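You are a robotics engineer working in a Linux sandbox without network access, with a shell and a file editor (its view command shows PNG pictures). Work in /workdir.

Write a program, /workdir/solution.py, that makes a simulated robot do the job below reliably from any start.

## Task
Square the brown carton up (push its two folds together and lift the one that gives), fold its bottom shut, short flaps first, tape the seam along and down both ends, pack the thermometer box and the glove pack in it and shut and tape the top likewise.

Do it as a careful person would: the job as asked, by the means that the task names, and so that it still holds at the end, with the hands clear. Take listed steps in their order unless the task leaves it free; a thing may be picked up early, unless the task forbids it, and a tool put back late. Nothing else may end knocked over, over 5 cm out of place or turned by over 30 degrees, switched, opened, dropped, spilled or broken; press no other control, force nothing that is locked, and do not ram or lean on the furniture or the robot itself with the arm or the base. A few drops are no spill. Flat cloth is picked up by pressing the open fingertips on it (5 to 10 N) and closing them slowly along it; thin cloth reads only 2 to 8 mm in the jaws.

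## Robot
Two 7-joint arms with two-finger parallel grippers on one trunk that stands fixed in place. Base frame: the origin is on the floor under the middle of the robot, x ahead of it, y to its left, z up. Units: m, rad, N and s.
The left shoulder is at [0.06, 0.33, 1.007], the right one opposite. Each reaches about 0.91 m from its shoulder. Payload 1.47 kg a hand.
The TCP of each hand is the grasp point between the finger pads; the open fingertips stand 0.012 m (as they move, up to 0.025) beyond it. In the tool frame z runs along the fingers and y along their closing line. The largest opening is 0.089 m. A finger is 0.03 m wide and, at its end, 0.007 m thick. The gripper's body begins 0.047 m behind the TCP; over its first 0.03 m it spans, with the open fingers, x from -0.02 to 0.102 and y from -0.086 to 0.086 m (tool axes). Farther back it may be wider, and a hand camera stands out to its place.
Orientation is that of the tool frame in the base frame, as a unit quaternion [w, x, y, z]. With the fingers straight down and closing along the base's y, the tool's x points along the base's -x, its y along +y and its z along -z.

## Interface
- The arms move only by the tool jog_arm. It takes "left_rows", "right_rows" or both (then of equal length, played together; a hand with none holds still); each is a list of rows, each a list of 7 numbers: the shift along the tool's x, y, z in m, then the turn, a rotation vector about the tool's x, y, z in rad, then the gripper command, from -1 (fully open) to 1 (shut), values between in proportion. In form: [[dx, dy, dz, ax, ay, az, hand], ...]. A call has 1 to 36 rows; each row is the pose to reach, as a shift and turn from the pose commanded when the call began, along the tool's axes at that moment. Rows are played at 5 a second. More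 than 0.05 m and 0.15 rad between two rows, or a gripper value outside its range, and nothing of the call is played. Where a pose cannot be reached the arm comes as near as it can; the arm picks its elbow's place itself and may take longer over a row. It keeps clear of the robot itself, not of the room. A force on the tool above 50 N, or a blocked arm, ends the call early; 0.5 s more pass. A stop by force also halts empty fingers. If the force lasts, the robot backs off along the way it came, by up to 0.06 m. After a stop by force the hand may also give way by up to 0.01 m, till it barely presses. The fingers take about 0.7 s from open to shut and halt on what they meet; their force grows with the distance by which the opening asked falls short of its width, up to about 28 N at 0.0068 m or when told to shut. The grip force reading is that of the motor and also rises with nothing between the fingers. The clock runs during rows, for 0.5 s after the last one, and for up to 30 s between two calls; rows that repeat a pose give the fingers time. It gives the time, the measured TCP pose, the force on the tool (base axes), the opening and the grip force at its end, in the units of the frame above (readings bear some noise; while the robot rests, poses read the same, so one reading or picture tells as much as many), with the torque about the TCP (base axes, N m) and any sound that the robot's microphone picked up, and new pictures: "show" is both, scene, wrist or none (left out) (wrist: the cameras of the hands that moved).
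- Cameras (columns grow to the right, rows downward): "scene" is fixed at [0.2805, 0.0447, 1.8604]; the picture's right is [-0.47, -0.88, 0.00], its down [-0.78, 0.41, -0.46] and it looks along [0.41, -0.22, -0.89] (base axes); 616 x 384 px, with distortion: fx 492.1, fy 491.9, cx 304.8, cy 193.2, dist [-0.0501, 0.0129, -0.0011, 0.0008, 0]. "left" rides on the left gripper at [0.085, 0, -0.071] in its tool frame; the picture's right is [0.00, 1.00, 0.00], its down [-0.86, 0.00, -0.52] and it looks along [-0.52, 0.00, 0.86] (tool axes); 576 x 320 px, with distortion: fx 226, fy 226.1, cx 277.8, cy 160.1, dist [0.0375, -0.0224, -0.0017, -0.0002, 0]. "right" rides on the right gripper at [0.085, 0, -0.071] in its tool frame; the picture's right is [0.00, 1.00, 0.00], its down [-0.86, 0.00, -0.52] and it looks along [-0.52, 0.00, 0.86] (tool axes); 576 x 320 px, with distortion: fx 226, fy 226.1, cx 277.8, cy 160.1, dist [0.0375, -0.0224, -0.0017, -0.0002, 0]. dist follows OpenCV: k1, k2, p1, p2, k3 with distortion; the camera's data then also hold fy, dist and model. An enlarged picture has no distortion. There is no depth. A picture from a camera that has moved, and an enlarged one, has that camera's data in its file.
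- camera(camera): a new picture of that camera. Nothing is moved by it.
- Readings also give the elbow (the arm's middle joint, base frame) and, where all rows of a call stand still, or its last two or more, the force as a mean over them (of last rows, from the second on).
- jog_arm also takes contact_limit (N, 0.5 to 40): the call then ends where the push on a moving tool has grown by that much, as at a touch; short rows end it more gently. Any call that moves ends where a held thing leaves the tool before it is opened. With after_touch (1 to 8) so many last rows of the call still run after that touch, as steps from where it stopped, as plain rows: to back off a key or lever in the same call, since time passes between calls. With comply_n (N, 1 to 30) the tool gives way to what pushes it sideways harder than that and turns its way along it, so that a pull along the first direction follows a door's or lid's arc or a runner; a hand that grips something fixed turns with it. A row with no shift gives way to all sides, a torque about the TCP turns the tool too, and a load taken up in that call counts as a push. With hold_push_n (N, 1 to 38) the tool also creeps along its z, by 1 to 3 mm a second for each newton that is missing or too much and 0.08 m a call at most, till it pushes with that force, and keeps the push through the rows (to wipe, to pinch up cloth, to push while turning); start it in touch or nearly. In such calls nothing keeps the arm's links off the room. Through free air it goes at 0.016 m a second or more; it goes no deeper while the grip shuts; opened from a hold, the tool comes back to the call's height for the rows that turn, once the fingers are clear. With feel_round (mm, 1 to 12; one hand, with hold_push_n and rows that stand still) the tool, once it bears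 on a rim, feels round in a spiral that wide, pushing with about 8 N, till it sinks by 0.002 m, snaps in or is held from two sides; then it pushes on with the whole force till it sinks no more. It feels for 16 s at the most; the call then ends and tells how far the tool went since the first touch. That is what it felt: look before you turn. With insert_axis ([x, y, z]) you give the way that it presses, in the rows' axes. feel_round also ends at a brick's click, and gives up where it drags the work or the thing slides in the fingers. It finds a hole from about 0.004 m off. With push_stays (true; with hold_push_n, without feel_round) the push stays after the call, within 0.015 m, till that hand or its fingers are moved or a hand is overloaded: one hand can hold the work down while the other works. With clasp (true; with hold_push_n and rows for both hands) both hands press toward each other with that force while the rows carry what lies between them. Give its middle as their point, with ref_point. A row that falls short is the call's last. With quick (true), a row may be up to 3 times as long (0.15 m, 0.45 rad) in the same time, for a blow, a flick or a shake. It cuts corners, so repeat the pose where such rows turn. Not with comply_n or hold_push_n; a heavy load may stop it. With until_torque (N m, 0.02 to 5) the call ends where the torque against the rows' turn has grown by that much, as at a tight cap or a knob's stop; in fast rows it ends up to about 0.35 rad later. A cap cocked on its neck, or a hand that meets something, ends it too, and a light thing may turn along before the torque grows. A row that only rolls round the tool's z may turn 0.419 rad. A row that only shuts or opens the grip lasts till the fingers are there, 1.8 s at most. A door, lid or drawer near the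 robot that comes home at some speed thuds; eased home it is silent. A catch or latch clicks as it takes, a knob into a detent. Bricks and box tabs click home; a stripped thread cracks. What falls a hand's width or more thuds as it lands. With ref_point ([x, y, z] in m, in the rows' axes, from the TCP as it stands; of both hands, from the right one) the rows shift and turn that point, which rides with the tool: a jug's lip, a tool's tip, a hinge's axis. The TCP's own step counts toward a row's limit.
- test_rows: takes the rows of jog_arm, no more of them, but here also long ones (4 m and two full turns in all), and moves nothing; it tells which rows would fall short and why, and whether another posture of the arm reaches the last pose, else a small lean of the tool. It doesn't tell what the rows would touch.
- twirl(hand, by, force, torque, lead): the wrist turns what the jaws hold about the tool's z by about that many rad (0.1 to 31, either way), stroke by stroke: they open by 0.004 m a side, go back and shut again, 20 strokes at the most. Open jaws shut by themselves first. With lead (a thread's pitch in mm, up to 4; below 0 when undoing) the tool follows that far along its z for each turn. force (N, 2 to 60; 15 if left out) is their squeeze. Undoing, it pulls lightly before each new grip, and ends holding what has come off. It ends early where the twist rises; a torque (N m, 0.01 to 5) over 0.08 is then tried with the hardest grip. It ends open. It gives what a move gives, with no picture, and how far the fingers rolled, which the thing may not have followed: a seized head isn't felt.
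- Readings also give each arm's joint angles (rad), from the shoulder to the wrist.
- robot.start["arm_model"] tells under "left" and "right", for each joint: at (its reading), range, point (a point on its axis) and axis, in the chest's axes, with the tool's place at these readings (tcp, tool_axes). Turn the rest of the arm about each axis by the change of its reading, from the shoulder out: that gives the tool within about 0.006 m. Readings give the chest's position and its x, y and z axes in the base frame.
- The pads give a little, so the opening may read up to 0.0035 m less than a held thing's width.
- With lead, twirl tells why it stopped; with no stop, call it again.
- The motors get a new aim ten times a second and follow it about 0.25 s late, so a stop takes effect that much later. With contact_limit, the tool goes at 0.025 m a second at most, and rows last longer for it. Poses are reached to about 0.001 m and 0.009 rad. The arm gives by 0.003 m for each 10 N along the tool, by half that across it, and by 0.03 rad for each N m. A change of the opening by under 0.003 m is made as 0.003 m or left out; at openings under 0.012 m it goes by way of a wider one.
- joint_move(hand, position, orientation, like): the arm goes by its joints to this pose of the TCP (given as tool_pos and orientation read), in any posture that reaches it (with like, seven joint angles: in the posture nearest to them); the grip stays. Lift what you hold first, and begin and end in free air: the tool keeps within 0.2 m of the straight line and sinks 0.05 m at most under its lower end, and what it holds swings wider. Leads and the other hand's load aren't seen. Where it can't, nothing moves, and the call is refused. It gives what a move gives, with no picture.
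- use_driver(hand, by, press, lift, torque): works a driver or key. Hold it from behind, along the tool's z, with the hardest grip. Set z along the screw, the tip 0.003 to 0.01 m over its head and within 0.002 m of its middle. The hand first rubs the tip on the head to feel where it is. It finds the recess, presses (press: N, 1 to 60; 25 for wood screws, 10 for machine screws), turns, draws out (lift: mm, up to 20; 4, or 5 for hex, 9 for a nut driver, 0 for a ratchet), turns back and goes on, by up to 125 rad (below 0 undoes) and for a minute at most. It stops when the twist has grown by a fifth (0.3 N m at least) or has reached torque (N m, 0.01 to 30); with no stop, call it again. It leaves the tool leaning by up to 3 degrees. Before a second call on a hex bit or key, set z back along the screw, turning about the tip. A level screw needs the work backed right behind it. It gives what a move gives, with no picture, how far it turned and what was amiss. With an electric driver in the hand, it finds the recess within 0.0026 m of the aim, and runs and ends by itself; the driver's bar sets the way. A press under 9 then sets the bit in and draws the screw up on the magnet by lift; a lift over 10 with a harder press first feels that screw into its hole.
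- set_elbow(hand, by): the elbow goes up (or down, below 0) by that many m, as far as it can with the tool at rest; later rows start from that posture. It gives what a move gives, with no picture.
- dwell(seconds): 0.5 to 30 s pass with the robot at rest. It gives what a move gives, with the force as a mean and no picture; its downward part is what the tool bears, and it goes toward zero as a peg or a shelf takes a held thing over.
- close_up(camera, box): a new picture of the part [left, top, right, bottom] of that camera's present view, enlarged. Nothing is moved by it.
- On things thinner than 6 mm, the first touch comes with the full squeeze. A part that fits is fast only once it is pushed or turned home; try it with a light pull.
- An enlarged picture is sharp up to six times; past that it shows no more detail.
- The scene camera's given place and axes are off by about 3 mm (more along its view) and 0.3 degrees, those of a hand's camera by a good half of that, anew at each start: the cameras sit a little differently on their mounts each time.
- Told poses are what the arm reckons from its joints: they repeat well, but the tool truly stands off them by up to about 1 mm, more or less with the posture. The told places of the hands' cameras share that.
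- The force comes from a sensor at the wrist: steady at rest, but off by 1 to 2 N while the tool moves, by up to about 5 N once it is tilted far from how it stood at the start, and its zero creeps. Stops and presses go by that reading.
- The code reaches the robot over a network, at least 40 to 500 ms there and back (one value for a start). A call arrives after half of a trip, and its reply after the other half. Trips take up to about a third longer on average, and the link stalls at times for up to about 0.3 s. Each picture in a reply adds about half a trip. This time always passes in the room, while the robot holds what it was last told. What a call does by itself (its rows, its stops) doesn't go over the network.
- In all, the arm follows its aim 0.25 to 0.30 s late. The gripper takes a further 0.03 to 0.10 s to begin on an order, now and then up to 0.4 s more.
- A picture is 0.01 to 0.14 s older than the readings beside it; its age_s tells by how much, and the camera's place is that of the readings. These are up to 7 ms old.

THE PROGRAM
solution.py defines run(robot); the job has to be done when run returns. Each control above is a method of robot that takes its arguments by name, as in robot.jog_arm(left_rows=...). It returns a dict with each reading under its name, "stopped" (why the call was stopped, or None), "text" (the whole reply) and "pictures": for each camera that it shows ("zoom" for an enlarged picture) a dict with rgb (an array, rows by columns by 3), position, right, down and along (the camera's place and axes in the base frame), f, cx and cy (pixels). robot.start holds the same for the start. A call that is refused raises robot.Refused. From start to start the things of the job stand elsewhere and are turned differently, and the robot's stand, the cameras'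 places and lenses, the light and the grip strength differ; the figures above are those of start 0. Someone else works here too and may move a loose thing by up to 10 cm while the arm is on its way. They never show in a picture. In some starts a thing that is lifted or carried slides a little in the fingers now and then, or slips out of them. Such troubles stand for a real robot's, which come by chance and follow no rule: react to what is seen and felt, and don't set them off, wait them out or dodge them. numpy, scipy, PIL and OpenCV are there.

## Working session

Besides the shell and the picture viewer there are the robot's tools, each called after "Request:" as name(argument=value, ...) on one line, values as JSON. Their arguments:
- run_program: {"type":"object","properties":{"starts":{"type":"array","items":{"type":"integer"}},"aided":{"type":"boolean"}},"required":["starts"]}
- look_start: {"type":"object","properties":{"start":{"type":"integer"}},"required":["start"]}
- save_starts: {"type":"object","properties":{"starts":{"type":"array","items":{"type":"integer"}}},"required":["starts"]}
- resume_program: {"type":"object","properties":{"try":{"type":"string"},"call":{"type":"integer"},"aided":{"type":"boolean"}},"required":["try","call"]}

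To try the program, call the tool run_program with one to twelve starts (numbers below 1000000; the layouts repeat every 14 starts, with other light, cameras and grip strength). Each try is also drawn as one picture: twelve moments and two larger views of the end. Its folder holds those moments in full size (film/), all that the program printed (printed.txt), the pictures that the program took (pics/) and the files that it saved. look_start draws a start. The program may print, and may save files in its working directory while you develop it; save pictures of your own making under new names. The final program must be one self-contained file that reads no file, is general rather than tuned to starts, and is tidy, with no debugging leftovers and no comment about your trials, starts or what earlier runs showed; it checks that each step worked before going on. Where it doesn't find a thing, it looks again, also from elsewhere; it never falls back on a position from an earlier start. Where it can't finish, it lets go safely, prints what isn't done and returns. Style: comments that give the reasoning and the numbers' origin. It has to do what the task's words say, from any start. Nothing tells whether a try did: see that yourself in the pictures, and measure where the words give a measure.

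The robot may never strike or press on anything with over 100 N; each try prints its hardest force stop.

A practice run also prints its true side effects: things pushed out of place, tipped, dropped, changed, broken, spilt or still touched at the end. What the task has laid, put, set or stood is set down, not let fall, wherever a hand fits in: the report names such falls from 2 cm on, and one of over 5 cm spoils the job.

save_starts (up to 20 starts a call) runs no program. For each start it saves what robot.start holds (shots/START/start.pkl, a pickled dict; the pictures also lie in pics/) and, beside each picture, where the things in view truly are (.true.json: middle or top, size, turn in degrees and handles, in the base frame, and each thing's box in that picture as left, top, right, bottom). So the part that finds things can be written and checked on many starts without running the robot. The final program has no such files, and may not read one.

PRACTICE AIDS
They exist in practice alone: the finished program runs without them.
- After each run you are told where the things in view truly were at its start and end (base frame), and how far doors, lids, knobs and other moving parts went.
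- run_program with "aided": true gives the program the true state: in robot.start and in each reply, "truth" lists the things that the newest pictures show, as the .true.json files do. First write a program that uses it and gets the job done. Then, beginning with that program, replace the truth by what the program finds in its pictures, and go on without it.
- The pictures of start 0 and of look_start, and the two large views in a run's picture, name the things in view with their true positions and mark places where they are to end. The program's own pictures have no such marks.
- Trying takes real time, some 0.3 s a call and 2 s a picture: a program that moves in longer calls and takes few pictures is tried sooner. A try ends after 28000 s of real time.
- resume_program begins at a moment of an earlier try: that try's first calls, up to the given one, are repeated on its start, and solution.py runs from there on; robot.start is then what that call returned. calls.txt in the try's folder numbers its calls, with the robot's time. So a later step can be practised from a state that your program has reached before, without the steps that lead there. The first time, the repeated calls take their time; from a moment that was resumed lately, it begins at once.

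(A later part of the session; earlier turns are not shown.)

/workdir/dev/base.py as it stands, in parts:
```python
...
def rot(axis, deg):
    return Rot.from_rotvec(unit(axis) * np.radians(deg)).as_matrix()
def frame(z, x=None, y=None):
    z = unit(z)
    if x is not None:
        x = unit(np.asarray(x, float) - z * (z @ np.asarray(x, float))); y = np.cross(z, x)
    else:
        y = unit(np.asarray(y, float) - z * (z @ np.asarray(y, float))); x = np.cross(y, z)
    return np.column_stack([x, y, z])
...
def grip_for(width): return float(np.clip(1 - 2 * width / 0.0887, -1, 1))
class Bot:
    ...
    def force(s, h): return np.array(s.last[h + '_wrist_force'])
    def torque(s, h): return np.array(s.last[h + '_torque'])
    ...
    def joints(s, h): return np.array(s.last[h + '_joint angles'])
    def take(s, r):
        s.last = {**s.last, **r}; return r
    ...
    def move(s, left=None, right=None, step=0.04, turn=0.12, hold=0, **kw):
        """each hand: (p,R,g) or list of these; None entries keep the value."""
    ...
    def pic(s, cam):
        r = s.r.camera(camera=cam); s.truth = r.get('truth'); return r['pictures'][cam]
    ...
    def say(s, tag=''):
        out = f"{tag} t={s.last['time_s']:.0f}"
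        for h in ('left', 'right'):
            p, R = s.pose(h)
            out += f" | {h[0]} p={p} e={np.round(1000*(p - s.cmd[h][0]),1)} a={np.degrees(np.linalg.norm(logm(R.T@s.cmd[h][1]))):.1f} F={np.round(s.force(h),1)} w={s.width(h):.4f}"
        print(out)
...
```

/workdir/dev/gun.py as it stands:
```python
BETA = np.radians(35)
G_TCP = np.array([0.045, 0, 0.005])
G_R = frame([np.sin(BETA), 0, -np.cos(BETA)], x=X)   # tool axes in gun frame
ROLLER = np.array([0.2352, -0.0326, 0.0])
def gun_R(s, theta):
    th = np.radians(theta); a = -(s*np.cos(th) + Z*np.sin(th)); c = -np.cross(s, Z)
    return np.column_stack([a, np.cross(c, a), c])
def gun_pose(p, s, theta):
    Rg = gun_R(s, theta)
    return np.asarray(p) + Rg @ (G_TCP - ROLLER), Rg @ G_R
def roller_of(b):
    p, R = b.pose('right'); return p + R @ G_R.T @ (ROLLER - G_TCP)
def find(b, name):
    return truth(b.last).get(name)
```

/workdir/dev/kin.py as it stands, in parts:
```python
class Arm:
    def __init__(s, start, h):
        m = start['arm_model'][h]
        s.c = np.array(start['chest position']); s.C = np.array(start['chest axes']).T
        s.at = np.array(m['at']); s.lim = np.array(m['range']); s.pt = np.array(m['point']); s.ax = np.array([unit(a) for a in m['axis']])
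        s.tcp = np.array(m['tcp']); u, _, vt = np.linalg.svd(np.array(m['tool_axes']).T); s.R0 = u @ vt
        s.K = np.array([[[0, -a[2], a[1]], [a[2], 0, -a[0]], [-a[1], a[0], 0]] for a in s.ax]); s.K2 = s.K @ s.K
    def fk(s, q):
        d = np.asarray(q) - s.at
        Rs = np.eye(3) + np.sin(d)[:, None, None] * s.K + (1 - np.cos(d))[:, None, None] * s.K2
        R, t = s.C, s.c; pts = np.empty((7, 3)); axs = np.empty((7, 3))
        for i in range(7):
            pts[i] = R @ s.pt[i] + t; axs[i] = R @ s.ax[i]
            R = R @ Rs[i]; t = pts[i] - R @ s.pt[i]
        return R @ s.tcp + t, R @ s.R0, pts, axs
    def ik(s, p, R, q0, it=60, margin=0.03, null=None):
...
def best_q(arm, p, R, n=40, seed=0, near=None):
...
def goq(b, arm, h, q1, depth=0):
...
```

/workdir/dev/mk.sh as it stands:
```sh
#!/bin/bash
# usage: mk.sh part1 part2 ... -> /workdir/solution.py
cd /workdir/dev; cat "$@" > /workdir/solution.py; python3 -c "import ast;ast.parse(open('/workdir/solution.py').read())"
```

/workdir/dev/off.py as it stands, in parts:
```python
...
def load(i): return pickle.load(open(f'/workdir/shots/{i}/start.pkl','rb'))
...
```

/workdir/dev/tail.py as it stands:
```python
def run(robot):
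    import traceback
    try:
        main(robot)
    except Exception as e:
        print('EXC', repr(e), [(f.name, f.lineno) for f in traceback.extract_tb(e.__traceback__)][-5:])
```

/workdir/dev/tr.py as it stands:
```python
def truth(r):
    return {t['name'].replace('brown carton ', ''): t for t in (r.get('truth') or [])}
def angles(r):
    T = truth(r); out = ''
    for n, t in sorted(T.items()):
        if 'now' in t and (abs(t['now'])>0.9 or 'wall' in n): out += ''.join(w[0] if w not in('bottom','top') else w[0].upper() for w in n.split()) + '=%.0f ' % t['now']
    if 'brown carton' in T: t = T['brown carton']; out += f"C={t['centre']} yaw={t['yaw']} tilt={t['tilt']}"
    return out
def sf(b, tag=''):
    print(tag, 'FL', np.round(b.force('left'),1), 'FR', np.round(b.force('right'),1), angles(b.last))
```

```bash
cd /workdir/dev; cat e3.py; echo ------; cat e4.py; echo ------; cat e5.py; echo -----; cat off.py; echo ----; cat mont.py; cat ../shots/6/pics/000_scene.true.json | python3 -c "
import json,sys
for t in json.load(sys.stdin): print(t)" 2>/dev/null | head -40
```

```text
def wall(b):
    T = truth(b.last)
    for n in ('left wall','right wall'):
        if n in T: return T[n]['now']
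    return 180-T['back wall']['now'] if 'back wall' in T else -1
def main(robot):
    b = Bot(robot); A = {h:Arm(robot.start, h) for h in ('left','right')}
    g = grip_for(0.045); first=True
    lead = np.array([-0.016, 0, 0.023])
    t = truth(robot.start)['brown carton']; C = np.array(t['centre']); C[2] = 0.72
    u = rot(Z, t['yaw']) @ X
    for tl, zl, tr, zr in ((5,0.0035,13,0.0092),(5,0.0035,13,0.0105),(5,0.0045,8,0.008),(-4,0.001,13,0.0095)):
        RL = frame(-Z*np.cos(np.radians(tl)) + u*np.sin(np.radians(tl)), x=-u)
        RR = frame(-Z*np.cos(np.radians(tr)) - u*np.sin(np.radians(tr)), x=u)
        pL = C - 0.105*u - 0.008*u + zl*Z - RL@lead
        pR = C + 0.245*u + 0.008*u + zr*Z - RR@lead
        if first:
            for h, p, R in (('left', pL, RL), ('right', pR, RR)):
                q = best_q(A[h], p + 0.15*Z, R); goq(b, A[h], h, q)
            first=False
        b.move(left=(pL+0.02*Z, RL, g), right=(pR+0.02*Z, RR, g))
        b.move(left=(pL,), right=(pR,))
        b.move(left=(pL+0.011*u,), right=(pR-0.011*u,), step=0.003, hold=2)
        def rep():
            print(np.round([b.force('left')@u,b.force('left')[2],b.force('right')@u,b.force('right')[2]],1), np.round([1000*((b.pose(h)[0]+b.pose(h)[1]@lead)[2]-0.72) for h in ('left','right')],1), wall(b))
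        print('trial',tl,zl,tr,zr); rep()
        b.move(left=(b.cmd['left'][0]+0.003*u+0.006*Z,), right=(b.cmd['right'][0]-0.003*u+0.006*Z,), step=0.002, hold=2); rep()
        for k in range(4):
            b.move(right=(b.cmd['right'][0]-0.004*u,), left=(b.cmd['left'][0]+0.004*u,), step=0.002, hold=2); rep()
            if wall(b)>4: break
        if wall(b)>4: break
        b.move(left=(b.cmd['left'][0]-0.005*Z,), right=(b.cmd['right'][0]-0.005*Z,), step=0.002)
        b.move(left=(pL,), right=(pR,), step=0.005)
    b.pic('right'); b.pic('left'); b.pic('scene')
------
def wall(b):
    T = truth(b.last)
    for n in ('left wall','right wall'):
        if n in T: return T[n]['now']
    return 180-T['back wall']['now'] if 'back wall' in T else -1
def main(robot):
    b = Bot(robot)
    u = rot(Z, -89) @ X; lead = np.array([-0.016, 0, 0.023])
    def rep(tag):
        print(tag, np.round([b.force('left')@u,b.force('left')[2],b.force('right')@u,b.force('right')[2]],1), np.round([1000*((b.pose(h)[0]+b.pose(h)[1]@lead)[2]-0.72) for h in ('left','right')],1), wall(b), angles(b.last))
    p0 = b.cmd['right'][0]; l0=b.cmd['left'][0]; a0=4.8; RR=b.cmd['right'][1]; g=b.grip['right']
    arc = lambda k: 0.14*(np.cos(np.radians(k))*u + np.sin(np.radians(k))*Z)
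    for a, rel in ((8,0.002),(12,0.004),(20,0.006),(30,0.007),(45,0.007),(60,0.007),(75,0.007),(90,0.007)):
        b.move(right=[(p0+arc(k)-arc(4.8)+rel*u,) for k in np.linspace(a0,a,5)[1:]], left=(l0-rel*u-0.003*Z,), hold=2); rep(a); a0=a
    b.pic('scene'); b.pic('right'); b.pic('left')
    for a in (80,70,60,50,40):
        b.move(right=[(p0+arc(k)-arc(4.8)+(rel+0.004)*u,) for k in np.linspace(a0,a,3)[1:]], hold=2); rep(a); a0=a
    b.take(robot.dwell(seconds=10)); rep('wait')
------
def main(robot):
    b = Bot(robot); A = {h:Arm(robot.start, h) for h in ('left','right')}
    t = find(b,'red tape gun'); H = np.array(t['handles'][0]); Rg = rot(Z, t['yaw'])
    p, R = H + Rg@G_TCP, Rg@G_R
    RL = frame([0.3,-0.5,-1], x=[0.5,-1,0.5]); pL = np.array([0.66,-0.1,0.76])
    goq(b,A['left'],'left',best_q(A['left'],pL+0.1*Z,RL)); b.move(left=(pL,RL,1))
    goq(b, A['right'], 'right', best_q(A['right'], p+0.12*Z, R))
    b.move(right=(p,R,grip_for(0.05))); b.move(right=(p,R,1), hold=4); b.say('grip'); b.pic('right')
    b.move(right=(p+0.1*Z,), step=0.02, hold=3); print(b.force('right'), b.torque('right'), find(b,'red tape gun'))
    b.move(right=(p+0.25*Z,))
    s=-X; P=np.array([0.74,-0.3,0.733+0.012])
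    b.move(right=gun_pose(P+0.04*Z, s, 70), hold=3); b.say('up'); print(b.joints('right'), b.torque('right'), find(b,'red tape gun'))
    b.move(left=(pL-0.03*Z,), contact_limit=4, step=0.002); b.move(left=(b.cmd['left'][0]-0.006*Z,))
    b.pic('right'); b.pic('left'); pic=b.pic('scene')
-----
import pickle, json, sys
exec(open('/workdir/dev/base.py').read()); exec(open('/workdir/dev/kin.py').read())
def load(i): return pickle.load(open(f'/workdir/shots/{i}/start.pkl','rb'))
S=load(8); A={h:Arm(S,h) for h in ('left','right')}
rng=np.random.default_rng(0)
def sols(h,p,R,n=30):
    a=A[h]; out=[]
    for k in range(n):
        q0=a.at if k==0 else a.at+rng.normal(0,1,7)*[.5,.4,.7,.5,1.5,.8,2.5]
        q,ok=a.ik(np.array(p,float),R,np.clip(q0,a.lim[:,0],a.lim[:,1]))
        if ok: out.append(q)
    return out
import glob
def lp(path):
    d=json.load(open(path[:-4]+'.json')); d={k:(np.array(v) if isinstance(v,list) else v) for k,v in d.items()}
    d['rgb']=cv2.imread(path)[:,:,::-1].copy(); return d
def ray(pic,uv):
    K=np.array([[pic['f'],0,pic['cx']],[0,pic.get('fy',pic['f']),pic['cy']],[0,0,1]])
    n=cv2.undistortPoints(np.array(uv,float).reshape(-1,1,2),K,np.array(pic.get('dist',np.zeros(5)),float)).reshape(-1,2)
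    return n[:,:1]*pic['right']+n[:,1:]*pic['down']+pic['along']
def onz(pic,uv,z):
    r=ray(pic,uv); return pic['position']+r*((z-pic['position'][2])/r[:,2:3])
def tri(obs):
    M=np.zeros((3,3));v=np.zeros(3)
    for pic,uv in obs:
        r=unit(ray(pic,uv)[0]); P=np.eye(3)-np.outer(r,r); M+=P; v+=P@pic['position']
    x=np.linalg.solve(M,v); return x,[np.round(project(p,x)[0]-uv,1) for p,uv in obs]
def rectify(pic,o,e1,e2,n1,n2,res):
    a,b=np.meshgrid(np.arange(n1)*res,np.arange(n2)*res)
    P=np.asarray(o)+a.reshape(-1,1)*e1+b.reshape(-1,1)*e2
    m=project(pic,P).astype(np.float32).reshape(n2,n1,2)
    return cv2.remap(pic['rgb'],m[...,0],m[...,1],cv2.INTER_LINEAR)
def save(im,name='a'): cv2.imwrite(f'/workdir/tmp/{name}.png',np.ascontiguousarray(im[:,:,::-1]))
----
import sys, glob, cv2, numpy as np, os
# mont.py run pattern cols [scale] [from to]
run = sorted(glob.glob('/workdir/runs/*'), key=os.path.getmtime)[-1] if sys.argv[1]=='last' else glob.glob(f'/workdir/runs/{sys.argv[1]}*')[0]
f = sorted(glob.glob(run + '/' + sys.argv[2]))
cols = int(sys.argv[3]); sc = float(sys.argv[4]) if len(sys.argv) > 4 else 1
if len(sys.argv) > 5: f = eval('f[' + sys.argv[5] + ']') if ':' in sys.argv[5] else [f[int(i)] for i in sys.argv[5].split(',')]
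ims = []
for x in f:
    im = cv2.imread(x); im = cv2.resize(im, None, fx=sc, fy=sc, interpolation=cv2.INTER_AREA if sc < 1 else cv2.INTER_CUBIC)
    cv2.putText(im, os.path.basename(x)[:-4], (4, 14), 0, 0.5, (0, 255, 255), 1); ims.append(im)
H = max(i.shape[0] for i in ims); W = max(i.shape[1] for i in ims)
out = np.zeros((H * -(-len(ims) // cols), W * cols, 3), np.uint8)
for k, im in enumerate(ims): out[k // cols * H:k // cols * H + im.shape[0], k % cols * W:k % cols * W + im.shape[1]] = im
cv2.imwrite('/workdir/tmp/a.png', out); print(run, len(ims), out.shape)
time_s
things
```

View /workdir/start0/pics/000_scene.png

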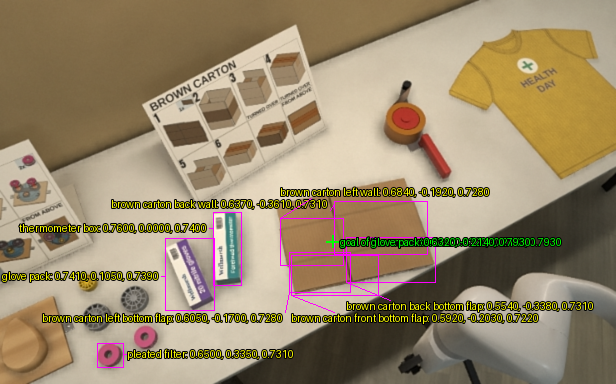

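```bash
cd /workdir; python3 -c "
import json
d=json.load(open('shots/6/pics/000_scene.true.json'))
for t in d['things']: print(t)"; cat runs/013_start6/printed.txt | tail -30; cat runs/013_start6/calls.txt | tail -30
```

```text
{'name': 'brown carton', 'centre': [0.618, -0.161, 0.722], 'size': [0.21, 0.101, 0.004], 'yaw': -89.0, 'tilt': 0, 'foot_top_z': [0.72, 0.723]}
{'name': 'thermometer box', 'centre': [0.674, 0.044, 0.74], 'size': [0.17, 0.056, 0.04], 'yaw': -2.0, 'tilt': 0, 'foot_top_z': [0.72, 0.76], 'box': [225, 184, 264, 253]}
{'name': 'brown carton inside', 'top': [0.574, -0.162, 0.793], 'size': [0.198, 0.128], 'yaw': -89.0}
{'name': 'glove pack', 'centre': [0.681, 0.152, 0.739], 'size': [0.16, 0.054, 0.038], 'yaw': 1.0, 'tilt': 0, 'foot_top_z': [0.72, 0.758], 'box': [184, 196, 223, 261]}
{'name': 'brown carton back bottom flap', 'centre': [0.535, -0.302, 0.731], 'handles': [[0.508, -0.337, 0.731]], 'moves': 'turns', 'axis': [0.02, -1.0, 0.0], 'pivot': [0.57, -0.302, 0.731], 'now': 0.0, 'shut_open': [90.0, 0.0], 'box': [344, 202, 426, 252]}
{'name': 'brown carton front bottom flap', 'centre': [0.532, -0.163, 0.722], 'handles': [[0.504, -0.129, 0.722]], 'moves': 'turns', 'axis': [-0.02, 1.0, 0.0], 'pivot': [0.568, -0.162, 0.722], 'now': 0.0, 'shut_open': [90.0, 0.0], 'box': [303, 228, 376, 271]}
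{'name': 'brown carton left bottom flap', 'centre': [0.535, -0.127, 0.728], 'handles': [[0.508, -0.15, 0.729]], 'moves': 'turns', 'axis': [0.02, -1.0, 0.03], 'pivot': [0.571, -0.127, 0.728], 'now': 0.0, 'shut_open': [90.0, 0.0], 'box': [294, 226, 351, 270]}
{'name': 'pleated filter', 'centre': [0.65, 0.25, 0.731], 'size': [0.048, 0.048, 0.022], 'yaw': 180.0, 'tilt': 0, 'foot_top_z': [0.72, 0.742], 'box': [161, 242, 182, 262]}
{'name': 'brown carton back wall', 'centre': [0.621, -0.301, 0.731], 'moves': 'turns', 'axis': [-1.0, -0.02, 0.0], 'pivot': [0.623, -0.406, 0.729], 'now': 178.0, 'shut_open': [90.0, 0.0], 'box': [329, 168, 416, 228]}
{'name': 'brown carton left wall', 'centre': [0.617, -0.126, 0.728], 'moves': 'turns', 'axis': [-1.0, -0.02, 0.0], 'pivot': [0.619, -0.196, 0.729], 'now': 2.0, 'shut_open': [90.0, 0.0], 'box': [281, 194, 343, 245]}
{'name': 'pleated filter', 'centre': [0.65, 0.335, 0.731], 'size': [0.048, 0.048, 0.022], 'yaw': 180.0, 'tilt': 0, 'foot_top_z': [0.72, 0.742], 'box': [129, 252, 151, 272]}
{'name': 'filter cover', 'centre': [0.745, 0.243, 0.732], 'size': [0.059, 0.059, 0.024], 'yaw': 180.0, 'tilt': 0, 'foot_top_z': [0.72, 0.743], 'box': [153, 205, 178, 229]}
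{'name': 'brown carton left top flap', 'centre': [0.7, -0.124, 0.728], 'handles': [[0.727, -0.124, 0.728]], 'moves': 'turns', 'axis': [-0.02, 1.0, -0.03], 'pivot': [0.664, -0.125, 0.728], 'now': 0.0, 'shut_open': [90.0, 0.0], 'box': [274, 171, 328, 211]}
8 [-12.4   1.2  12.3   0.1] [ 3.9 23.8] 7.7 bw=172 lw=8 C=[0.619, -0.161, 0.722] yaw=-89.0 tilt=0
12 [-10.2   1.1  10.9   0.2] [ 3.8 33.2] 9.1 bw=171 lw=9 C=[0.62, -0.161, 0.724] yaw=-89.0 tilt=1
20 [-9.2  0.7 10.6  0.8] [ 3.9 52.1] 9.1 bw=171 lw=9 C=[0.619, -0.16, 0.729] yaw=-89.0 tilt=4
30 [-10.2   0.9  10.6   1.6] [ 3.5 75.6] 15.5 bw=164 lw=16 C=[0.619, -0.158, 0.732] yaw=-89.0 tilt=6
45 [-6.4 -0.5  5.4  2.4] [  3.8 104.7] 45.6 bw=134 lw=46 C=[0.619, -0.162, 0.722] yaw=-89.0 tilt=0
60 [-4.4 -0.7  3.5  2.4] [  3.7 127.6] 62.5 bw=118 lw=62 C=[0.618, -0.164, 0.722] yaw=-89.0 tilt=0
75 [-8.8  0.3  8.5  0.3] [  4.4 140.5] 75.6 bw=104 lw=76 C=[0.619, -0.165, 0.723] yaw=-90.0 tilt=0
90 [-20.1   1.3  20.8   0.6] [  5.4 146. ] 99.1 bw=81 lw=99 C=[0.622, -0.199, 0.725] yaw=-90.0 tilt=0
80 [-7.  -0.3  6.8  2.4] [  4.8 144.3] 95.3 bw=85 lw=95 rw=95 C=[0.619, -0.204, 0.722] yaw=-89.0 tilt=0
70 [-0.2  0.   1.6  8.2] [  6.3 143.3] 87.5 bw=92 lw=88 rw=88 C=[0.621, -0.203, 0.722] yaw=-89.0 tilt=0
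60 [-0.2  0.   5.3 17.9] [  6.5 139. ] 76.6 bw=103 lw=77 rw=77 C=[0.621, -0.203, 0.722] yaw=-89.0 tilt=0
STOP stopped in row 4 (right hand): the held thing left the tool; the comma
50 [-0.6 -0.1  1.1  0.8] [  5.9 113.7] 51.6 bw=128 lw=52 rw=52 C=[0.619, -0.165, 0.722] yaw=-89.0 tilt=0
40 [ 0.2 -0.1  0.3 -0.2] [ 5.9 94.4] 46.7 bw=133 lw=47 rw=47 C=[0.619, -0.165, 0.722] yaw=-89.0 tilt=0
wait [-0.1 -0.1  0.2 -0.1] [ 5.9 94.6] 46.7 bw=133 lw=47 rw=47 C=[0.619, -0.165, 0.722] yaw=-89.0 tilt=0
1 6.5 s joint_move
2 11.8 s joint_move
3 13.4 s jog_arm
4 14.5 s jog_arm
5 16.6 s jog_arm
6 18.6 s jog_arm
7 20.3 s jog_arm
8 21.9 s jog_arm
9 22.2 s camera
10 22.7 s camera
11 23.1 s camera
12 25.3 s jog_arm
13 27.4 s jog_arm
14 29.4 s jog_arm
15 31.4 s jog_arm
16 33.5 s jog_arm
17 35.6 s jog_arm
18 37.6 s jog_arm
19 39.7 s jog_arm
20 40.0 s camera
21 40.4 s camera
22 40.8 s camera
23 42.6 s jog_arm
24 44.9 s jog_arm
25 46.5 s jog_arm
26 48.4 s jog_arm
27 50.0 s jog_arm
28 60.8 s dwell
```

```bash
cd /workdir; python3 - <<'E'
import json
for i in range(14):
    d=json.load(open(f'shots/{i}/pics/000_scene.true.json'))
    T={t['name']:t for t in d['things']}
    s=f'{i:2d} '
    for n in ('brown carton','thermometer box','glove pack','red tape gun'):
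        t=T.get(n)
        s+= f"{n[:5]} {t['centre'][0]:.3f} {t['centre'][1]:.3f} {t['yaw']:6.1f} | " if t else n[:5]+' none | '
    print(s)
E
```

```text
 0 brown none | therm 0.760 0.000  -21.0 | glove 0.741 0.105    0.0 | red t none | 
 1 brown 0.667 -0.218  -78.0 | therm 0.790 -0.027    3.0 | glove 0.735 0.070   -7.0 | red t none | 
 2 brown none | therm 0.753 0.037   -5.0 | glove 0.705 0.139   -2.0 | red t none | 
 3 brown 0.701 -0.203 -117.0 | therm 0.724 -0.011    2.0 | glove 0.624 0.112    0.0 | red t none | 
 4 brown 0.687 -0.147  -87.0 | therm 0.649 0.009    4.0 | glove 0.721 0.098    6.0 | red t none | 
 5 brown 0.641 -0.154  -77.0 | therm 0.730 0.013   -6.0 | glove 0.664 0.148  -27.0 | red t none | 
 6 brown 0.618 -0.161  -89.0 | therm 0.674 0.044   -2.0 | glove 0.681 0.152    1.0 | red t none | 
 7 brown 0.670 -0.139  -87.0 | therm 0.728 0.040    4.0 | glove 0.642 0.145  -11.0 | red t none | 
 8 brown 0.686 -0.155 -102.0 | therm 0.790 0.020    9.0 | glove 0.709 0.128   -3.0 | red t 0.736 -0.562   -5.0 | 
 9 brown 0.660 -0.183  -70.0 | therm 0.758 0.021  -20.0 | glove 0.666 0.140  -11.0 | red t none | 
10 brown 0.604 -0.160  -90.0 | therm 0.718 0.023    9.0 | glove 0.602 0.130   18.0 | red t none | 
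11 brown none | therm 0.630 0.018  -16.0 | glove 0.759 0.149  -15.0 | red t none | 
12 brown 0.673 -0.177  -89.0 | therm 0.717 -0.015   -2.0 | glove 0.607 0.127    5.0 | red t none | 
13 brown 0.661 -0.192  -71.0 | therm 0.783 -0.018   -6.0 | glove 0.729 0.118  -26.0 | red t none | 
```

```bash
cd /workdir; cat > tmp/t1.py <<'E'
exec(open('/workdir/dev/off.py').read())
print(A['right'].lim)
for x in (.53,.60):
  for a in (0,20,35,50):
    for side in (1,-1):
        z=rot(Z,a)@X; R=frame(z,x=side*np.cross(Z,z)); p=np.array([x,-.29,.824])
        q=best_q(A['right'],p,R)
        if q is None: print(x,a,side,None); continue
        _,_,pts,_=A['right'].fk(q)
        print(x,a,side,np.round(q,2),'elb',np.round(pts[3],2),'wr',np.round(pts[5],2))
E
python3 tmp/t1.py; python3 dev/mont.py 013 'film/*' 4 0.6
```

```text
[[-3.0543  3.0543]
 [-2.0246  2.0595]
 [-3.0543  3.0543]
 [-0.0524  3.1591]
 [-3.0543  3.0543]
 [-1.6581  3.1067]
 [-3.0543  3.0543]]
0.53 0 1 [ 0.28  0.46 -0.08  2.76 -2.93  1.64  1.62] elb [ 0.23 -0.29  1.25] wr [ 0.28 -0.29  0.9 ]
0.53 0 -1 [ 0.44  0.47 -0.21  2.76 -2.89  1.62 -1.46] elb [ 0.22 -0.26  1.25] wr [ 0.28 -0.28  0.9 ]
0.53 20 1 [-0.35  0.47  0.14  2.71  2.56  1.56  1.5 ] elb [ 0.23 -0.39  1.24] wr [ 0.3  -0.38  0.9 ]
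0.53 20 -1 [-0.77  1.22  0.51  2.49 -0.8  -1.56  0.88] elb [ 0.29 -0.51  1.06] wr [ 0.28 -0.33  0.77]
0.53 35 1 [-0.41  0.51  0.05  2.58  2.16  1.52  1.6 ] elb [ 0.23 -0.4   1.24] wr [ 0.33 -0.43  0.9 ]
0.53 35 -1 [-0.22  0.51 -0.12  2.59  2.2   1.59 -1.5 ] elb [ 0.24 -0.38  1.24] wr [ 0.32 -0.43  0.9 ]
0.53 50 1 [-0.37  0.57 -0.06  2.41  1.84  1.56  1.73] elb [ 0.25 -0.41  1.22] wr [ 0.36 -0.47  0.9 ]
0.53 50 -1 [-0.37  0.57 -0.06  2.41  1.85  1.56 -1.41] elb [ 0.25 -0.41  1.22] wr [ 0.36 -0.47  0.9 ]
0.6 0 1 [ 0.85  1.32 -0.69  2.31  0.49 -1.55 -0.8 ] elb [ 0.28 -0.13  1.04] wr [ 0.35 -0.34  0.77]
0.6 0 -1 [ 0.34  0.53 -0.18  2.54 -2.95  1.47 -1.5 ] elb [ 0.24 -0.27  1.23] wr [ 0.35 -0.28  0.9 ]
0.6 20 1 [-0.48  1.13  0.34  2.25 -0.64 -1.55 -1.94] elb [ 0.32 -0.45  1.09] wr [ 0.36 -0.35  0.75]
0.6 20 -1 [-0.5   1.13  0.35  2.25 -0.65 -1.54  1.19] elb [ 0.32 -0.45  1.09] wr [ 0.36 -0.35  0.75]
0.6 35 1 [-0.37  1.1   0.08  2.08 -0.94 -1.54 -1.65] elb [ 0.33 -0.43  1.09] wr [ 0.39 -0.43  0.75]
0.6 35 -1 [-0.25  0.59 -0.02  2.37  2.26  1.46 -1.42] elb [ 0.26 -0.38  1.22] wr [ 0.39 -0.42  0.9 ]
0.6 50 1 [-0.36  0.66  0.01  2.2   1.9   1.48  1.83] elb [ 0.27 -0.41  1.21] wr [ 0.43 -0.47  0.9 ]
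0.6 50 -1 [-0.35  0.66 -0.01  2.2   1.9   1.48 -1.31] elb [ 0.27 -0.41  1.21] wr [ 0.43 -0.47  0.9 ]
/workdir/runs/013_start6 12 (720, 1536, 3)
```

View /workdir/tmp/a.png

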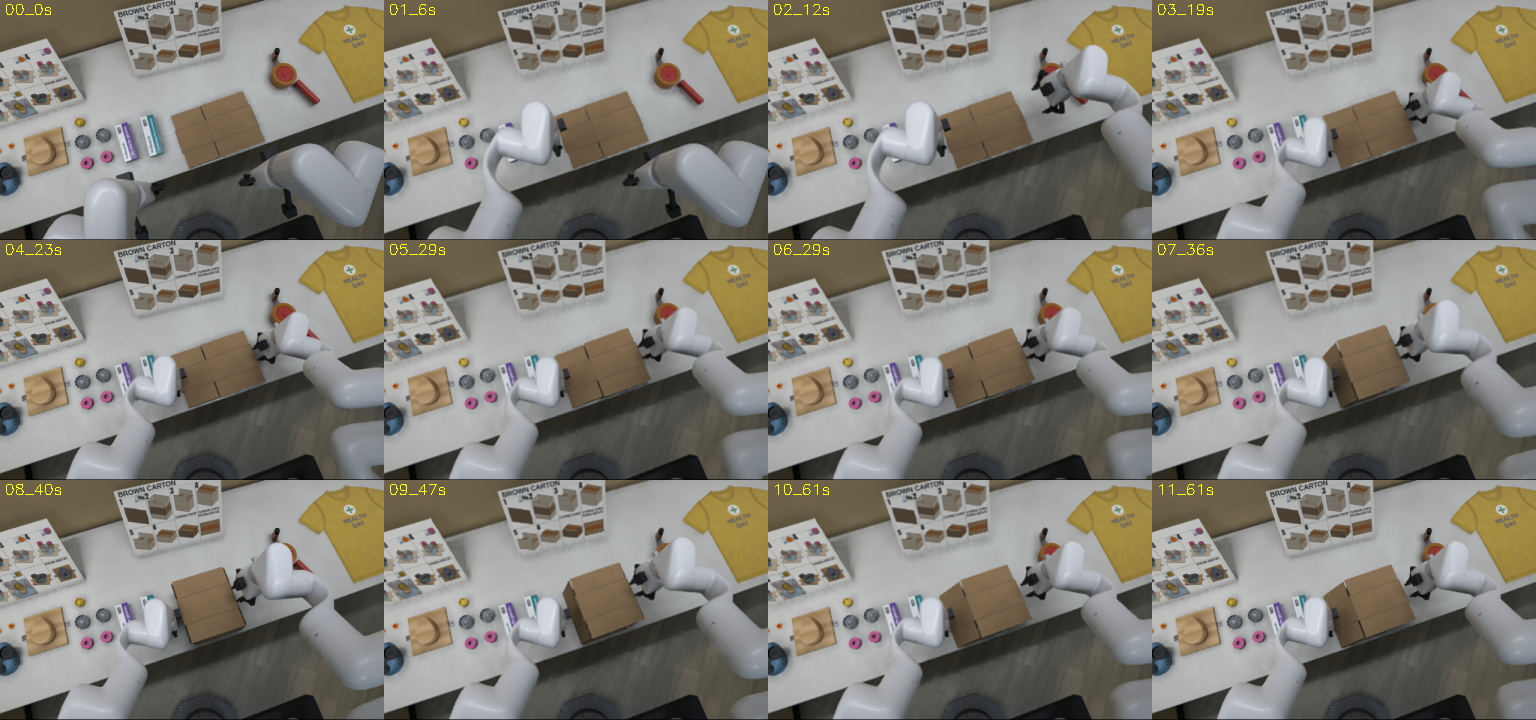

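```bash
cd /workdir/dev; cat > e7.py <<'E'
def main(robot):
    b = Bot(robot); A = {h:Arm(START6, h) for h in ('left','right')}
    u = rot(Z, -89) @ X; v = np.cross(Z, u); w = Z
    b.move(left=(b.cmd['left'][0]-0.004*u,), right=(b.cmd['right'][0]+0.02*u,))
    b.move(left=(b.cmd['left'][0]+0.25*Z,), right=(b.cmd['right'][0]+0.15*Z,))
    b.move(left=(b.cmd['left'][0]-0.2*u,))
    b.take(robot.camera(camera='scene')); T=truth(b.last); print(angles(b.last))
    F=np.array(T['brown carton']['centre']); th=np.radians(180-T['back wall']['now'])
    Bk=F+0.1435*(np.cos(th)*u+np.sin(th)*w); print(Bk, T['back wall'])
    a=35; z=rot(Z,a)@v; R=frame(z,x=np.cross(Z,z)); p=Bk+0.03*u-(0.0505+0.045)*v
    q=A['right'].ik(p-0.07*z,R,[-0.41,0.51,0.05,2.58,2.16,1.52,1.6])[0]
    goq(b,A['right'],'right',A['right'].ik(p-0.1*z+0.1*Z,R,q)[0])
    b.move(right=[(p-0.07*z,R,grip_for(0.035)),(p,)],step=0.02); b.say('at'); b.pic('right')
    b.move(right=(p,R,1),hold=4); b.say('pinch'); sf(b)
    b.move(right=(p+0.15*Z,),step=0.03,hold=2); b.say('lift'); sf(b); print(b.torque('right'))
    C0=np.column_stack([u,v,w]); 
    s=rot(Z,160)@X; C1=np.column_stack([s,-Z,np.cross(s,-Z)]); Q=C1@C0.T
    W=np.array([0.63,-0.17,0.72+0.1205]); Bk1=W+0.072*C1[:,2]+0.04*s
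    p1=Bk1+Q@(p-Bk); R1=Q@R
    b.move(right=(p1+0.05*Z,R1),hold=2); b.say('turned'); print(b.joints('right'))
    b.take(robot.camera(camera='scene')); sf(b)
    b.move(right=(p1-0.02*Z,),contact_limit=3,step=0.004); b.say('down'); print(p1)
    b.take(robot.camera(camera='scene')); 
    for n,t in truth(b.last).items():
        if 'wall' in n or 'flap' in n or 'carton' in n: print(n,t.get('centre'),t.get('axis'),t.get('pivot'),t.get('now'))
E
python3 - <<'E'
import pickle
S=pickle.load(open('/workdir/shots/6/start.pkl','rb'))
open('/workdir/dev/s6.py','w').write('START6='+repr({k:S[k] for k in ('arm_model','chest position','chest axes')})+'\n')
E
head -c 300 s6.py; ./mk.sh base.py kin.py tr.py gun.py s6.py e7.py tail.py
```

```text
START6={'arm_model': {'left': {'at': [0.50423, -0.08465, 0.02391, 1.9806, 0.00017, 1.24233, -2.6166], 'range': [[-3.05433, 3.05433], [-2.02458, 2.05949], [-3.05433, 3.05433], [-0.05236, 3.15905], [-3.05433, 3.05433], [-1.65806, 3.10669], [-3.05433, 3.05433]], 'point': [[0.06, 0.33, 0.0], [0.06, 0.33
```

Request:
resume_program(try="013_start6", call=28, aided=true)

```text
start 6: the program ran to its end; ended at 86 s after 13 calls; force stops 0; side effects: pc carton back bottom is still touched; picture: runs/017_start6/film.png
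truly, at the start (base frame, m): brown carton middle [0.618, -0.161, 0.722], turned -89.0 degrees; thermometer box middle [0.674, 0.044, 0.74], turned -2.0 degrees; brown carton inside top [0.574, -0.162, 0.793], turned -89.0 degrees; glove pack middle [0.681, 0.152, 0.739], turned 1.0 degrees; brown carton back bottom flap middle [0.535, -0.302, 0.731], turned to 0.0 degrees (shut 90.0, open 0.0); brown carton front bottom flap middle [0.532, -0.163, 0.722], turned to 0.0 degrees (shut 90.0, open 0.0); brown carton left bottom flap middle [0.535, -0.127, 0.728], turned to 0.0 degrees (shut 90.0, open 0.0); pleated filter middle [0.65, 0.25, 0.731], turned 180.0 degrees; brown carton back wall middle [0.621, -0.301, 0.731], turned to 178.0 degrees (shut 90.0, open 0.0); brown carton left wall middle [0.617, -0.126, 0.728], turned to 2.0 degrees (shut 90.0, open 0.0); pleated filter middle [0.65, 0.335, 0.731], turned 180.0 degrees; filter cover middle [0.745, 0.243, 0.732], turned 180.0 degrees; brown carton left top flap middle [0.7, -0.124, 0.728], turned to 0.0 degrees (shut 90.0, open 0.0)
truly, at the end (base frame, m): brown carton middle [0.693, -0.175, 0.84], turned -138.0 degrees; thermometer box middle [0.674, 0.044, 0.74], turned -2.0 degrees; brown carton inside top [0.677, -0.208, 0.917], turned -138.0 degrees; glove pack middle [0.681, 0.152, 0.739], turned 1.0 degrees; brown carton back bottom flap middle [0.61, -0.272, 0.948], turned to 1.1 degrees (shut 90.0, open 0.0); brown carton right bottom flap middle [0.552, -0.274, 0.874], turned to -0.0 degrees (shut 90.0, open 0.0); brown carton back wall middle [0.671, -0.305, 0.897], turned to 120.9 degrees (shut 90.0, open 0.0); brown carton right wall middle [0.61, -0.305, 0.825], turned to 59.1 degrees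 (shut 90.0, open 0.0); brown carton front bottom flap middle [0.632, -0.143, 0.892], turned to 0.1 degrees (shut 90.0, open 0.0); brown carton back top flap middle [0.732, -0.338, 0.845], turned to 0.0 degrees (shut 90.0, open 0.0); brown carton left bottom flap middle [0.696, -0.144, 0.962], turned to 0.0 degrees (shut 90.0, open 0.0); brown carton right top flap middle [0.668, -0.336, 0.775], turned to -0.0 degrees (shut 90.0, open 0.0); brown carton left wall middle [0.754, -0.175, 0.913], turned to 59.1 degrees (shut 90.0, open 0.0); brown carton front top flap middle [0.754, -0.208, 0.789], turned to 0.1 degrees (shut 90.0, open 0.0); brown carton left top flap middle [0.812, -0.206, 0.863], turned to 0.0 degrees (shut 90.0, open 0.0); filter cover middle [0.745, 0.243, 0.732], turned 180.0 degrees
truly, parts that move: brown carton back bottom flap turns from 90 (shut) to 0 (open) degrees: 0 at the start, 0 to 1.4 on the way, 1.1 at the end; brown carton front bottom flap turns from 90 (shut) to 0 (open) degrees: 0 at the start, 0 to 0.1 on the way, 0.1 at the end; brown carton left bottom flap turns from 90 (shut) to 0 (open) degrees: 0 at the start, 0 to 0 on the way, 0 at the end; brown carton back wall turns from 90 (shut) to 0 (open) degrees: 178 at the start, 80.8 to 178 on the way, 120.9 at the end; brown carton left wall turns from 90 (shut) to 0 (open) degrees: 2 at the start, 2 to 99.2 on the way, 59.1 at the end; brown carton left top flap turns from 90 (shut) to 0 (open) degrees: 0 at the start, 0 to 0 on the way, 0 at the end; brown carton right wall turns from 90 (shut) to 0 (open) degrees: 4.8 at the start, 4.8 to 99.2 on the way, 59.1 at the end; brown carton right bottom flap turns from 90 (shut) to 0 (open) degrees: -0 at the start, -0 to -0 on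 the way, -0 at the end
0 tilt=0
[ 0.6207 -0.2634  0.8264] {'name': 'brown carton back wall', 'centre': [0.621, -0.261, 0.827], 'moves': 'turns', 'axis': [-1.0, -0.02, 0.0], 'pivot': [0.623, -0.366, 0.826], 'now': 133.3, 'shut_open': [90.0, 0.0]}
at t=72 | l p=[0.6128 0.1618 0.9977] e=[-0.6  0.4  0. ] a=0.1 F=[ 0.5 -0.2  0.1] w=0.0449 | r p=[ 0.5264 -0.2947  0.8266] e=[0.6 0.4 0.2] a=0.3 F=[-1.4 -1.9 -1.2] w=0.0347
pinch t=75 | l p=[0.6127 0.1617 0.9977] e=[-0.7  0.3  0. ] a=0.1 F=[ 0.4 -0.1  0.1] w=0.0449 | r p=[ 0.5262 -0.2951  0.8264] e=[ 0.4 -0.  -0. ] a=0.3 F=[-1.5 -2.  -1.3] w=0.0035
 FL [ 0.4 -0.1  0.1] FR [-1.5 -2.  -1.3] bw=134 lw=46 rw=46 C=[0.619, -0.165, 0.722] yaw=-89.0 tilt=0
lift t=77 | l p=[0.6127 0.1617 0.9977] e=[-0.7  0.3  0. ] a=0.1 F=[ 0.3  0.  -0.1] w=0.0449 | r p=[ 0.5259 -0.295   0.9765] e=[0.1 0.1 0.1] a=0.2 F=[-1.6 -1.9 -2.3] w=0.0035
 FL [ 0.3  0.  -0.1] FR [-1.6 -1.9 -2.3] bBf=1 bw=125 lw=55 rw=55 C=[0.616, -0.182, 0.856] yaw=-89.0 tilt=2
[ 0.04 -0.08  0.08]
turned t=81 | l p=[0.613  0.1619 0.9977] e=[-0.4  0.5  0. ] a=0.1 F=[0.3 0.2 0. ] w=0.0449 | r p=[ 0.5325 -0.2603  0.9807] e=[ -7.1 -46.6  -5.3] a=73.0 F=[-1.3 -1.1 -1.5] w=0.0035
[-0.913 -0.707  1.194  2.646  3.061  0.485  3.061]
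 FL [0.3 0.2 0. ] FR [-1.3 -1.1 -1.5] bBf=1 bw=121 lw=59 rw=59 C=[0.643, -0.148, 0.881] yaw=-138.0 tilt=46
down t=86 | l p=[0.6129 0.1616 0.9977] e=[-0.5  0.2  0. ] a=0.1 F=[ 0.4  0.1 -0.1] w=0.0449 | r p=[ 0.582  -0.288   0.9405] e=[ 42.4 -74.3  24.5] a=73.2 F=[-1.1 -1.  -1.6] w=0.0035
[ 0.5396 -0.2137  0.936 ]
brown carton [0.693, -0.175, 0.841] None None None
back bottom flap [0.61, -0.272, 0.948] [-0.67, -0.62, -0.4] [0.635, -0.286, 0.927] 1.1
right bottom flap [0.552, -0.274, 0.874] [0.16, 0.91, -0.38] [0.577, -0.287, 0.853] -0.0
back wall [0.671, -0.305, 0.897] [-0.71, 0.38, 0.6] [0.6, -0.368, 0.853] 120.9
right wall [0.61, -0.305, 0.825] [-0.71, 0.38, 0.6] [0.622, -0.241, 0.799] 59.1
front bottom flap [0.632, -0.142, 0.892] [0.67, 0.62, 0.4] [0.657, -0.156, 0.871] 0.1
back top flap [0.732, -0.337, 0.845] [0.67, 0.62, 0.4] [0.707, -0.324, 0.867] 0.0
left bottom flap [0.696, -0.144, 0.962] [-0.16, -0.91, 0.38] [0.721, -0.157, 0.941] 0.0
right top flap [0.668, -0.336, 0.776] [-0.16, -0.91, 0.38] [0.643, -0.323, 0.797] -0.0
left wall [0.754, -0.175, 0.913] [-0.71, 0.38, 0.6] [0.742, -0.239, 0.938] 59.1
front top flap [0.754, -0.208, 0.789] [-0.67, -0.62, -0.4] [0.729, -0.194, 0.81] 0.1
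left top flap [0.812, -0.206, 0.863] [0.16, 0.91, -0.38] [0.787, -0.192, 0.885] 0.0
```

```bash
cd /workdir/dev; tail -14 ../runs/017_start6/calls.txt; cat >> tr.py <<'E'
def cpose(b, fresh=True):
    """true carton frame from the truth: F (front wall centre), axes u v w, wall angle"""
    if fresh: b.take(b.r.camera(camera='scene'))
    T = truth(b.last); c = T['brown carton']; F = np.array(c['centre']); I = np.array(T['brown carton inside']['top'])
    V = [-np.array(T[n]['axis']) for n in ('left wall','right wall','back wall') if n in T]
    return F, T
E
cat > e8.py <<'E'
def main(robot):
    b = Bot(robot); A = {h:Arm(START6, h) for h in ('left','right')}
    u = rot(Z, -89) @ X; v = np.cross(Z, u); w = Z
    p,R=b.cmd['right']
    C0=np.column_stack([u,v,w]); off=C0.T@(0.03*u-(0.0505+0.045)*v)
    s=rot(Z,160)@X; C1=np.column_stack([s,-Z,np.cross(s,-Z)]); Q=C1@C0.T; n=C1[:,2]
    W=np.array([0.63,-0.17,0.72+0.1205]); Bk1=W+0.072*n+0.04*s
    p1=Bk1+C1@off; R1=Q@R
    q0=b.joints('right'); q1=best_q(A['right'],p1+0.08*Z,R1); print(q0,q1)
    for k in (1,2,3): goq(b,A['right'],'right',q0+(q1-q0)*k/3)
    b.move(right=(p1+0.02*Z,R1),hold=2); b.say('turned')
    b.take(robot.camera(camera='scene')); sf(b)
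    b.move(right=(p1-0.02*Z,),contact_limit=3,step=0.004); b.say('down'); print(p1)
    b.take(robot.camera(camera='scene')); T=truth(b.last); sf(b)
    # left pinch on the front flap
    F=np.array(T['brown carton']['centre']); 
    RL=frame(-Z*np.cos(0.3)+s*np.sin(0.0),x=-s); pL=F-0.07*s+0.0955*Z
    goq(b,A['left'],'left',best_q(A['left'],pL+0.1*Z,RL))
    b.move(left=[(pL+0.06*Z,RL,grip_for(0.04)),(pL,)],step=0.02); b.say('lat')
    b.move(left=(pL,RL,1),hold=4); b.say('lpinch'); b.take(robot.camera(camera='scene')); sf(b)
    th0=180-truth(b.last)['back wall']['now']
    arc=lambda a:0.1435*(np.cos(np.radians(a))*s+np.sin(np.radians(a))*n)
    pr=b.cmd['right'][0]; a0=th0; f0=b.force('right'); l0=b.force('left')
    for a in (70,80,90,100,110,120,110,100,90,80):
        b.move(right=[(pr+(arc(k)-arc(th0))*0.5,) for k in np.linspace(a0,a,3)[1:]],left=[(pL-(arc(k)-arc(th0))*0.5,) for k in np.linspace(a0,a,3)[1:]],hold=3); a0=a
        f=b.force('right')-f0; l=b.force('left')-l0
        print(a,np.round([f@s,f@n,l@s,l@n],1),np.round([b.torque('right')[2],b.torque('left')[2]],2),angles(b.last))
E
./mk.sh base.py kin.py tr.py gun.py s6.py e8.py tail.py
```

```text
28 60.8 s dwell
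29 62.1 s jog_arm
30 64.5 s jog_arm
31 66.4 s jog_arm
32 66.7 s camera
33 69.6 s joint_move
34 72.5 s jog_arm
35 72.8 s camera
36 75.2 s jog_arm
37 77.4 s jog_arm
38 80.6 s jog_arm
39 80.9 s camera
40 85.5 s jog_arm
41 85.8 s camera
```

Request:
resume_program(try="017_start6", call=37, aided=true)

```text
start 6: the program ran to its end; ended at 88 s after 7 calls; force stops 0; side effects: pc carton back bottom is still touched; picture: runs/018_start6/film.png
truly, at the start (base frame, m): brown carton middle [0.618, -0.161, 0.722], turned -89.0 degrees; thermometer box middle [0.674, 0.044, 0.74], turned -2.0 degrees; brown carton inside top [0.574, -0.162, 0.793], turned -89.0 degrees; glove pack middle [0.681, 0.152, 0.739], turned 1.0 degrees; brown carton back bottom flap middle [0.535, -0.302, 0.731], turned to 0.0 degrees (shut 90.0, open 0.0); brown carton front bottom flap middle [0.532, -0.163, 0.722], turned to 0.0 degrees (shut 90.0, open 0.0); brown carton left bottom flap middle [0.535, -0.127, 0.728], turned to 0.0 degrees (shut 90.0, open 0.0); pleated filter middle [0.65, 0.25, 0.731], turned 180.0 degrees; brown carton back wall middle [0.621, -0.301, 0.731], turned to 178.0 degrees (shut 90.0, open 0.0); brown carton left wall middle [0.617, -0.126, 0.728], turned to 2.0 degrees (shut 90.0, open 0.0); pleated filter middle [0.65, 0.335, 0.731], turned 180.0 degrees; filter cover middle [0.745, 0.243, 0.732], turned 180.0 degrees; brown carton left top flap middle [0.7, -0.124, 0.728], turned to 0.0 degrees (shut 90.0, open 0.0)
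truly, at the end (base frame, m): brown carton middle [0.702, -0.204, 0.837], turned 160.0 degrees; thermometer box middle [0.674, 0.044, 0.74], turned -2.0 degrees; brown carton inside top [0.683, -0.256, 0.902], turned 160.0 degrees; glove pack middle [0.681, 0.152, 0.739], turned 1.0 degrees; brown carton back bottom flap middle [0.571, -0.225, 0.945], turned to -17.8 degrees (shut 90.0, open 0.0); brown carton right bottom flap middle [0.543, -0.16, 0.926], turned to -1.3 degrees (shut 90.0, open 0.0); brown carton back wall middle [0.566, -0.239, 0.861], turned to 145.6 degrees (shut 90.0, open 0.0); brown carton right wall middle [0.535, -0.184, 0.848], turned to 34.4 degrees (shut 90.0, open 0.0); brown carton front bottom flap middle [0.71, -0.18, 0.92], turned to 1.0 degrees (shut 90.0, open 0.0); brown carton back top flap middle [0.558, -0.264, 0.779], turned to 0.1 degrees (shut 90.0, open 0.0); brown carton right top flap middle [0.527, -0.208, 0.769], turned to -0.0 degrees (shut 90.0, open 0.0); brown carton left bottom flap middle [0.741, -0.236, 0.93], turned to -1.1 degrees (shut 90.0, open 0.0); brown carton left wall middle [0.733, -0.259, 0.851], turned to 34.4 degrees (shut 90.0, open 0.0); brown carton front top flap middle [0.693, -0.23, 0.755], turned to 1.2 degrees (shut 90.0, open 0.0); brown carton left top flap middle [0.726, -0.284, 0.772], turned to -1.4 degrees (shut 90.0, open 0.0); pleated filter middle [0.65, 0.25, 0.731], turned 180.0 degrees
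truly, parts that move: brown carton back bottom flap turns from 90 (shut) to 0 (open) degrees: 0 at the start, -18.5 to 1.4 on the way, -17.8 at the end; brown carton front bottom flap turns from 90 (shut) to 0 (open) degrees: 0 at the start, 0 to 2.9 on the way, 1 at the end; brown carton left bottom flap turns from 90 (shut) to 0 (open) degrees: 0 at the start, -2.1 to 0 on the way, -1.1 at the end; brown carton back wall turns from 90 (shut) to 0 (open) degrees: 178 at the start, 125.1 to 178 on the way, 145.6 at the end; brown carton left wall turns from 90 (shut) to 0 (open) degrees: 2 at the start, 2 to 54.9 on the way, 34.4 at the end; brown carton left top flap turns from 90 (shut) to 0 (open) degrees: 0 at the start, -1.4 to 0 on the way, -1.4 at the end; brown carton right wall turns from 90 (shut) to 0 (open) degrees: 46.7 at the start, 7.3 to 54.9 on the way, 34.4 at the end; brown carton right bottom flap turns from 90 (shut) to 0 (open) degrees: -0 at the start, -6.8 to -0 on the way, -1.3 at the end
[-0.389 -0.099  0.061  2.717  2.117  1.283  2.012] [ 0.1262 -0.2449  0.2095  2.3415 -0.5749  0.6265  1.0904]
turned t=86 | l p=[0.6131 0.1614 0.9978] e=[ 0.  -0.1  0. ] a=0.0 F=[ 0.3 -0.2 -0.1] w=0.0449 | r p=[ 0.539  -0.2137  0.9554] e=[-0.6  0.  -0.6] a=0.2 F=[-0.8  0.1 -1.1] w=0.0035
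 FL [ 0.3 -0.2 -0.1] FR [-0.8  0.1 -1.1] bBf=-18 bw=144 fBf=1 fTf=1 lBf=-1 lTf=-1 lw=36 rBf=-1 rw=36 C=[0.7, -0.202, 0.837] yaw=160.0 tilt=72
STOP stopped in row 2 (right hand): the force on the tool changed by as muc
down t=87 | l p=[0.6132 0.1615 0.9978] e=[0.1 0.  0. ] a=0.0 F=[ 0.3 -0.1 -0.2] w=0.0449 | r p=[ 0.539  -0.2136  0.9544] e=[0. 0. 0.] a=0.0 F=[-0.6  0.1 -1. ] w=0.0035
[ 0.5396 -0.2137  0.936 ]
 FL [ 0.3 -0.1 -0.2] FR [-0.6  0.1 -1. ] bBf=-18 bw=146 fBf=1 fTf=1 lBf=-1 lTf=-1 lw=34 rBf=-1 rw=34 C=[0.702, -0.204, 0.837] yaw=160.0 tilt=72
EXC TypeError("unsupported operand type(s) for -: 'NoneType' and 'float'") [('run', 210), ('main', 197), ('goq', 141), ('fk', 109)]
```

```bash
cd /workdir; python3 dev/mont.py 018 'film/*' 3 0.8 6:12; tail -8 runs/018_start6/calls.txt
```

```text
/workdir/runs/018_start6 6 (640, 1536, 3)
37 77.4 s jog_arm
38 79.6 s joint_move
39 81.7 s joint_move
40 83.8 s joint_move
41 85.5 s jog_arm
42 85.8 s camera
43 87.2 s jog_arm
44 87.5 s camera
```

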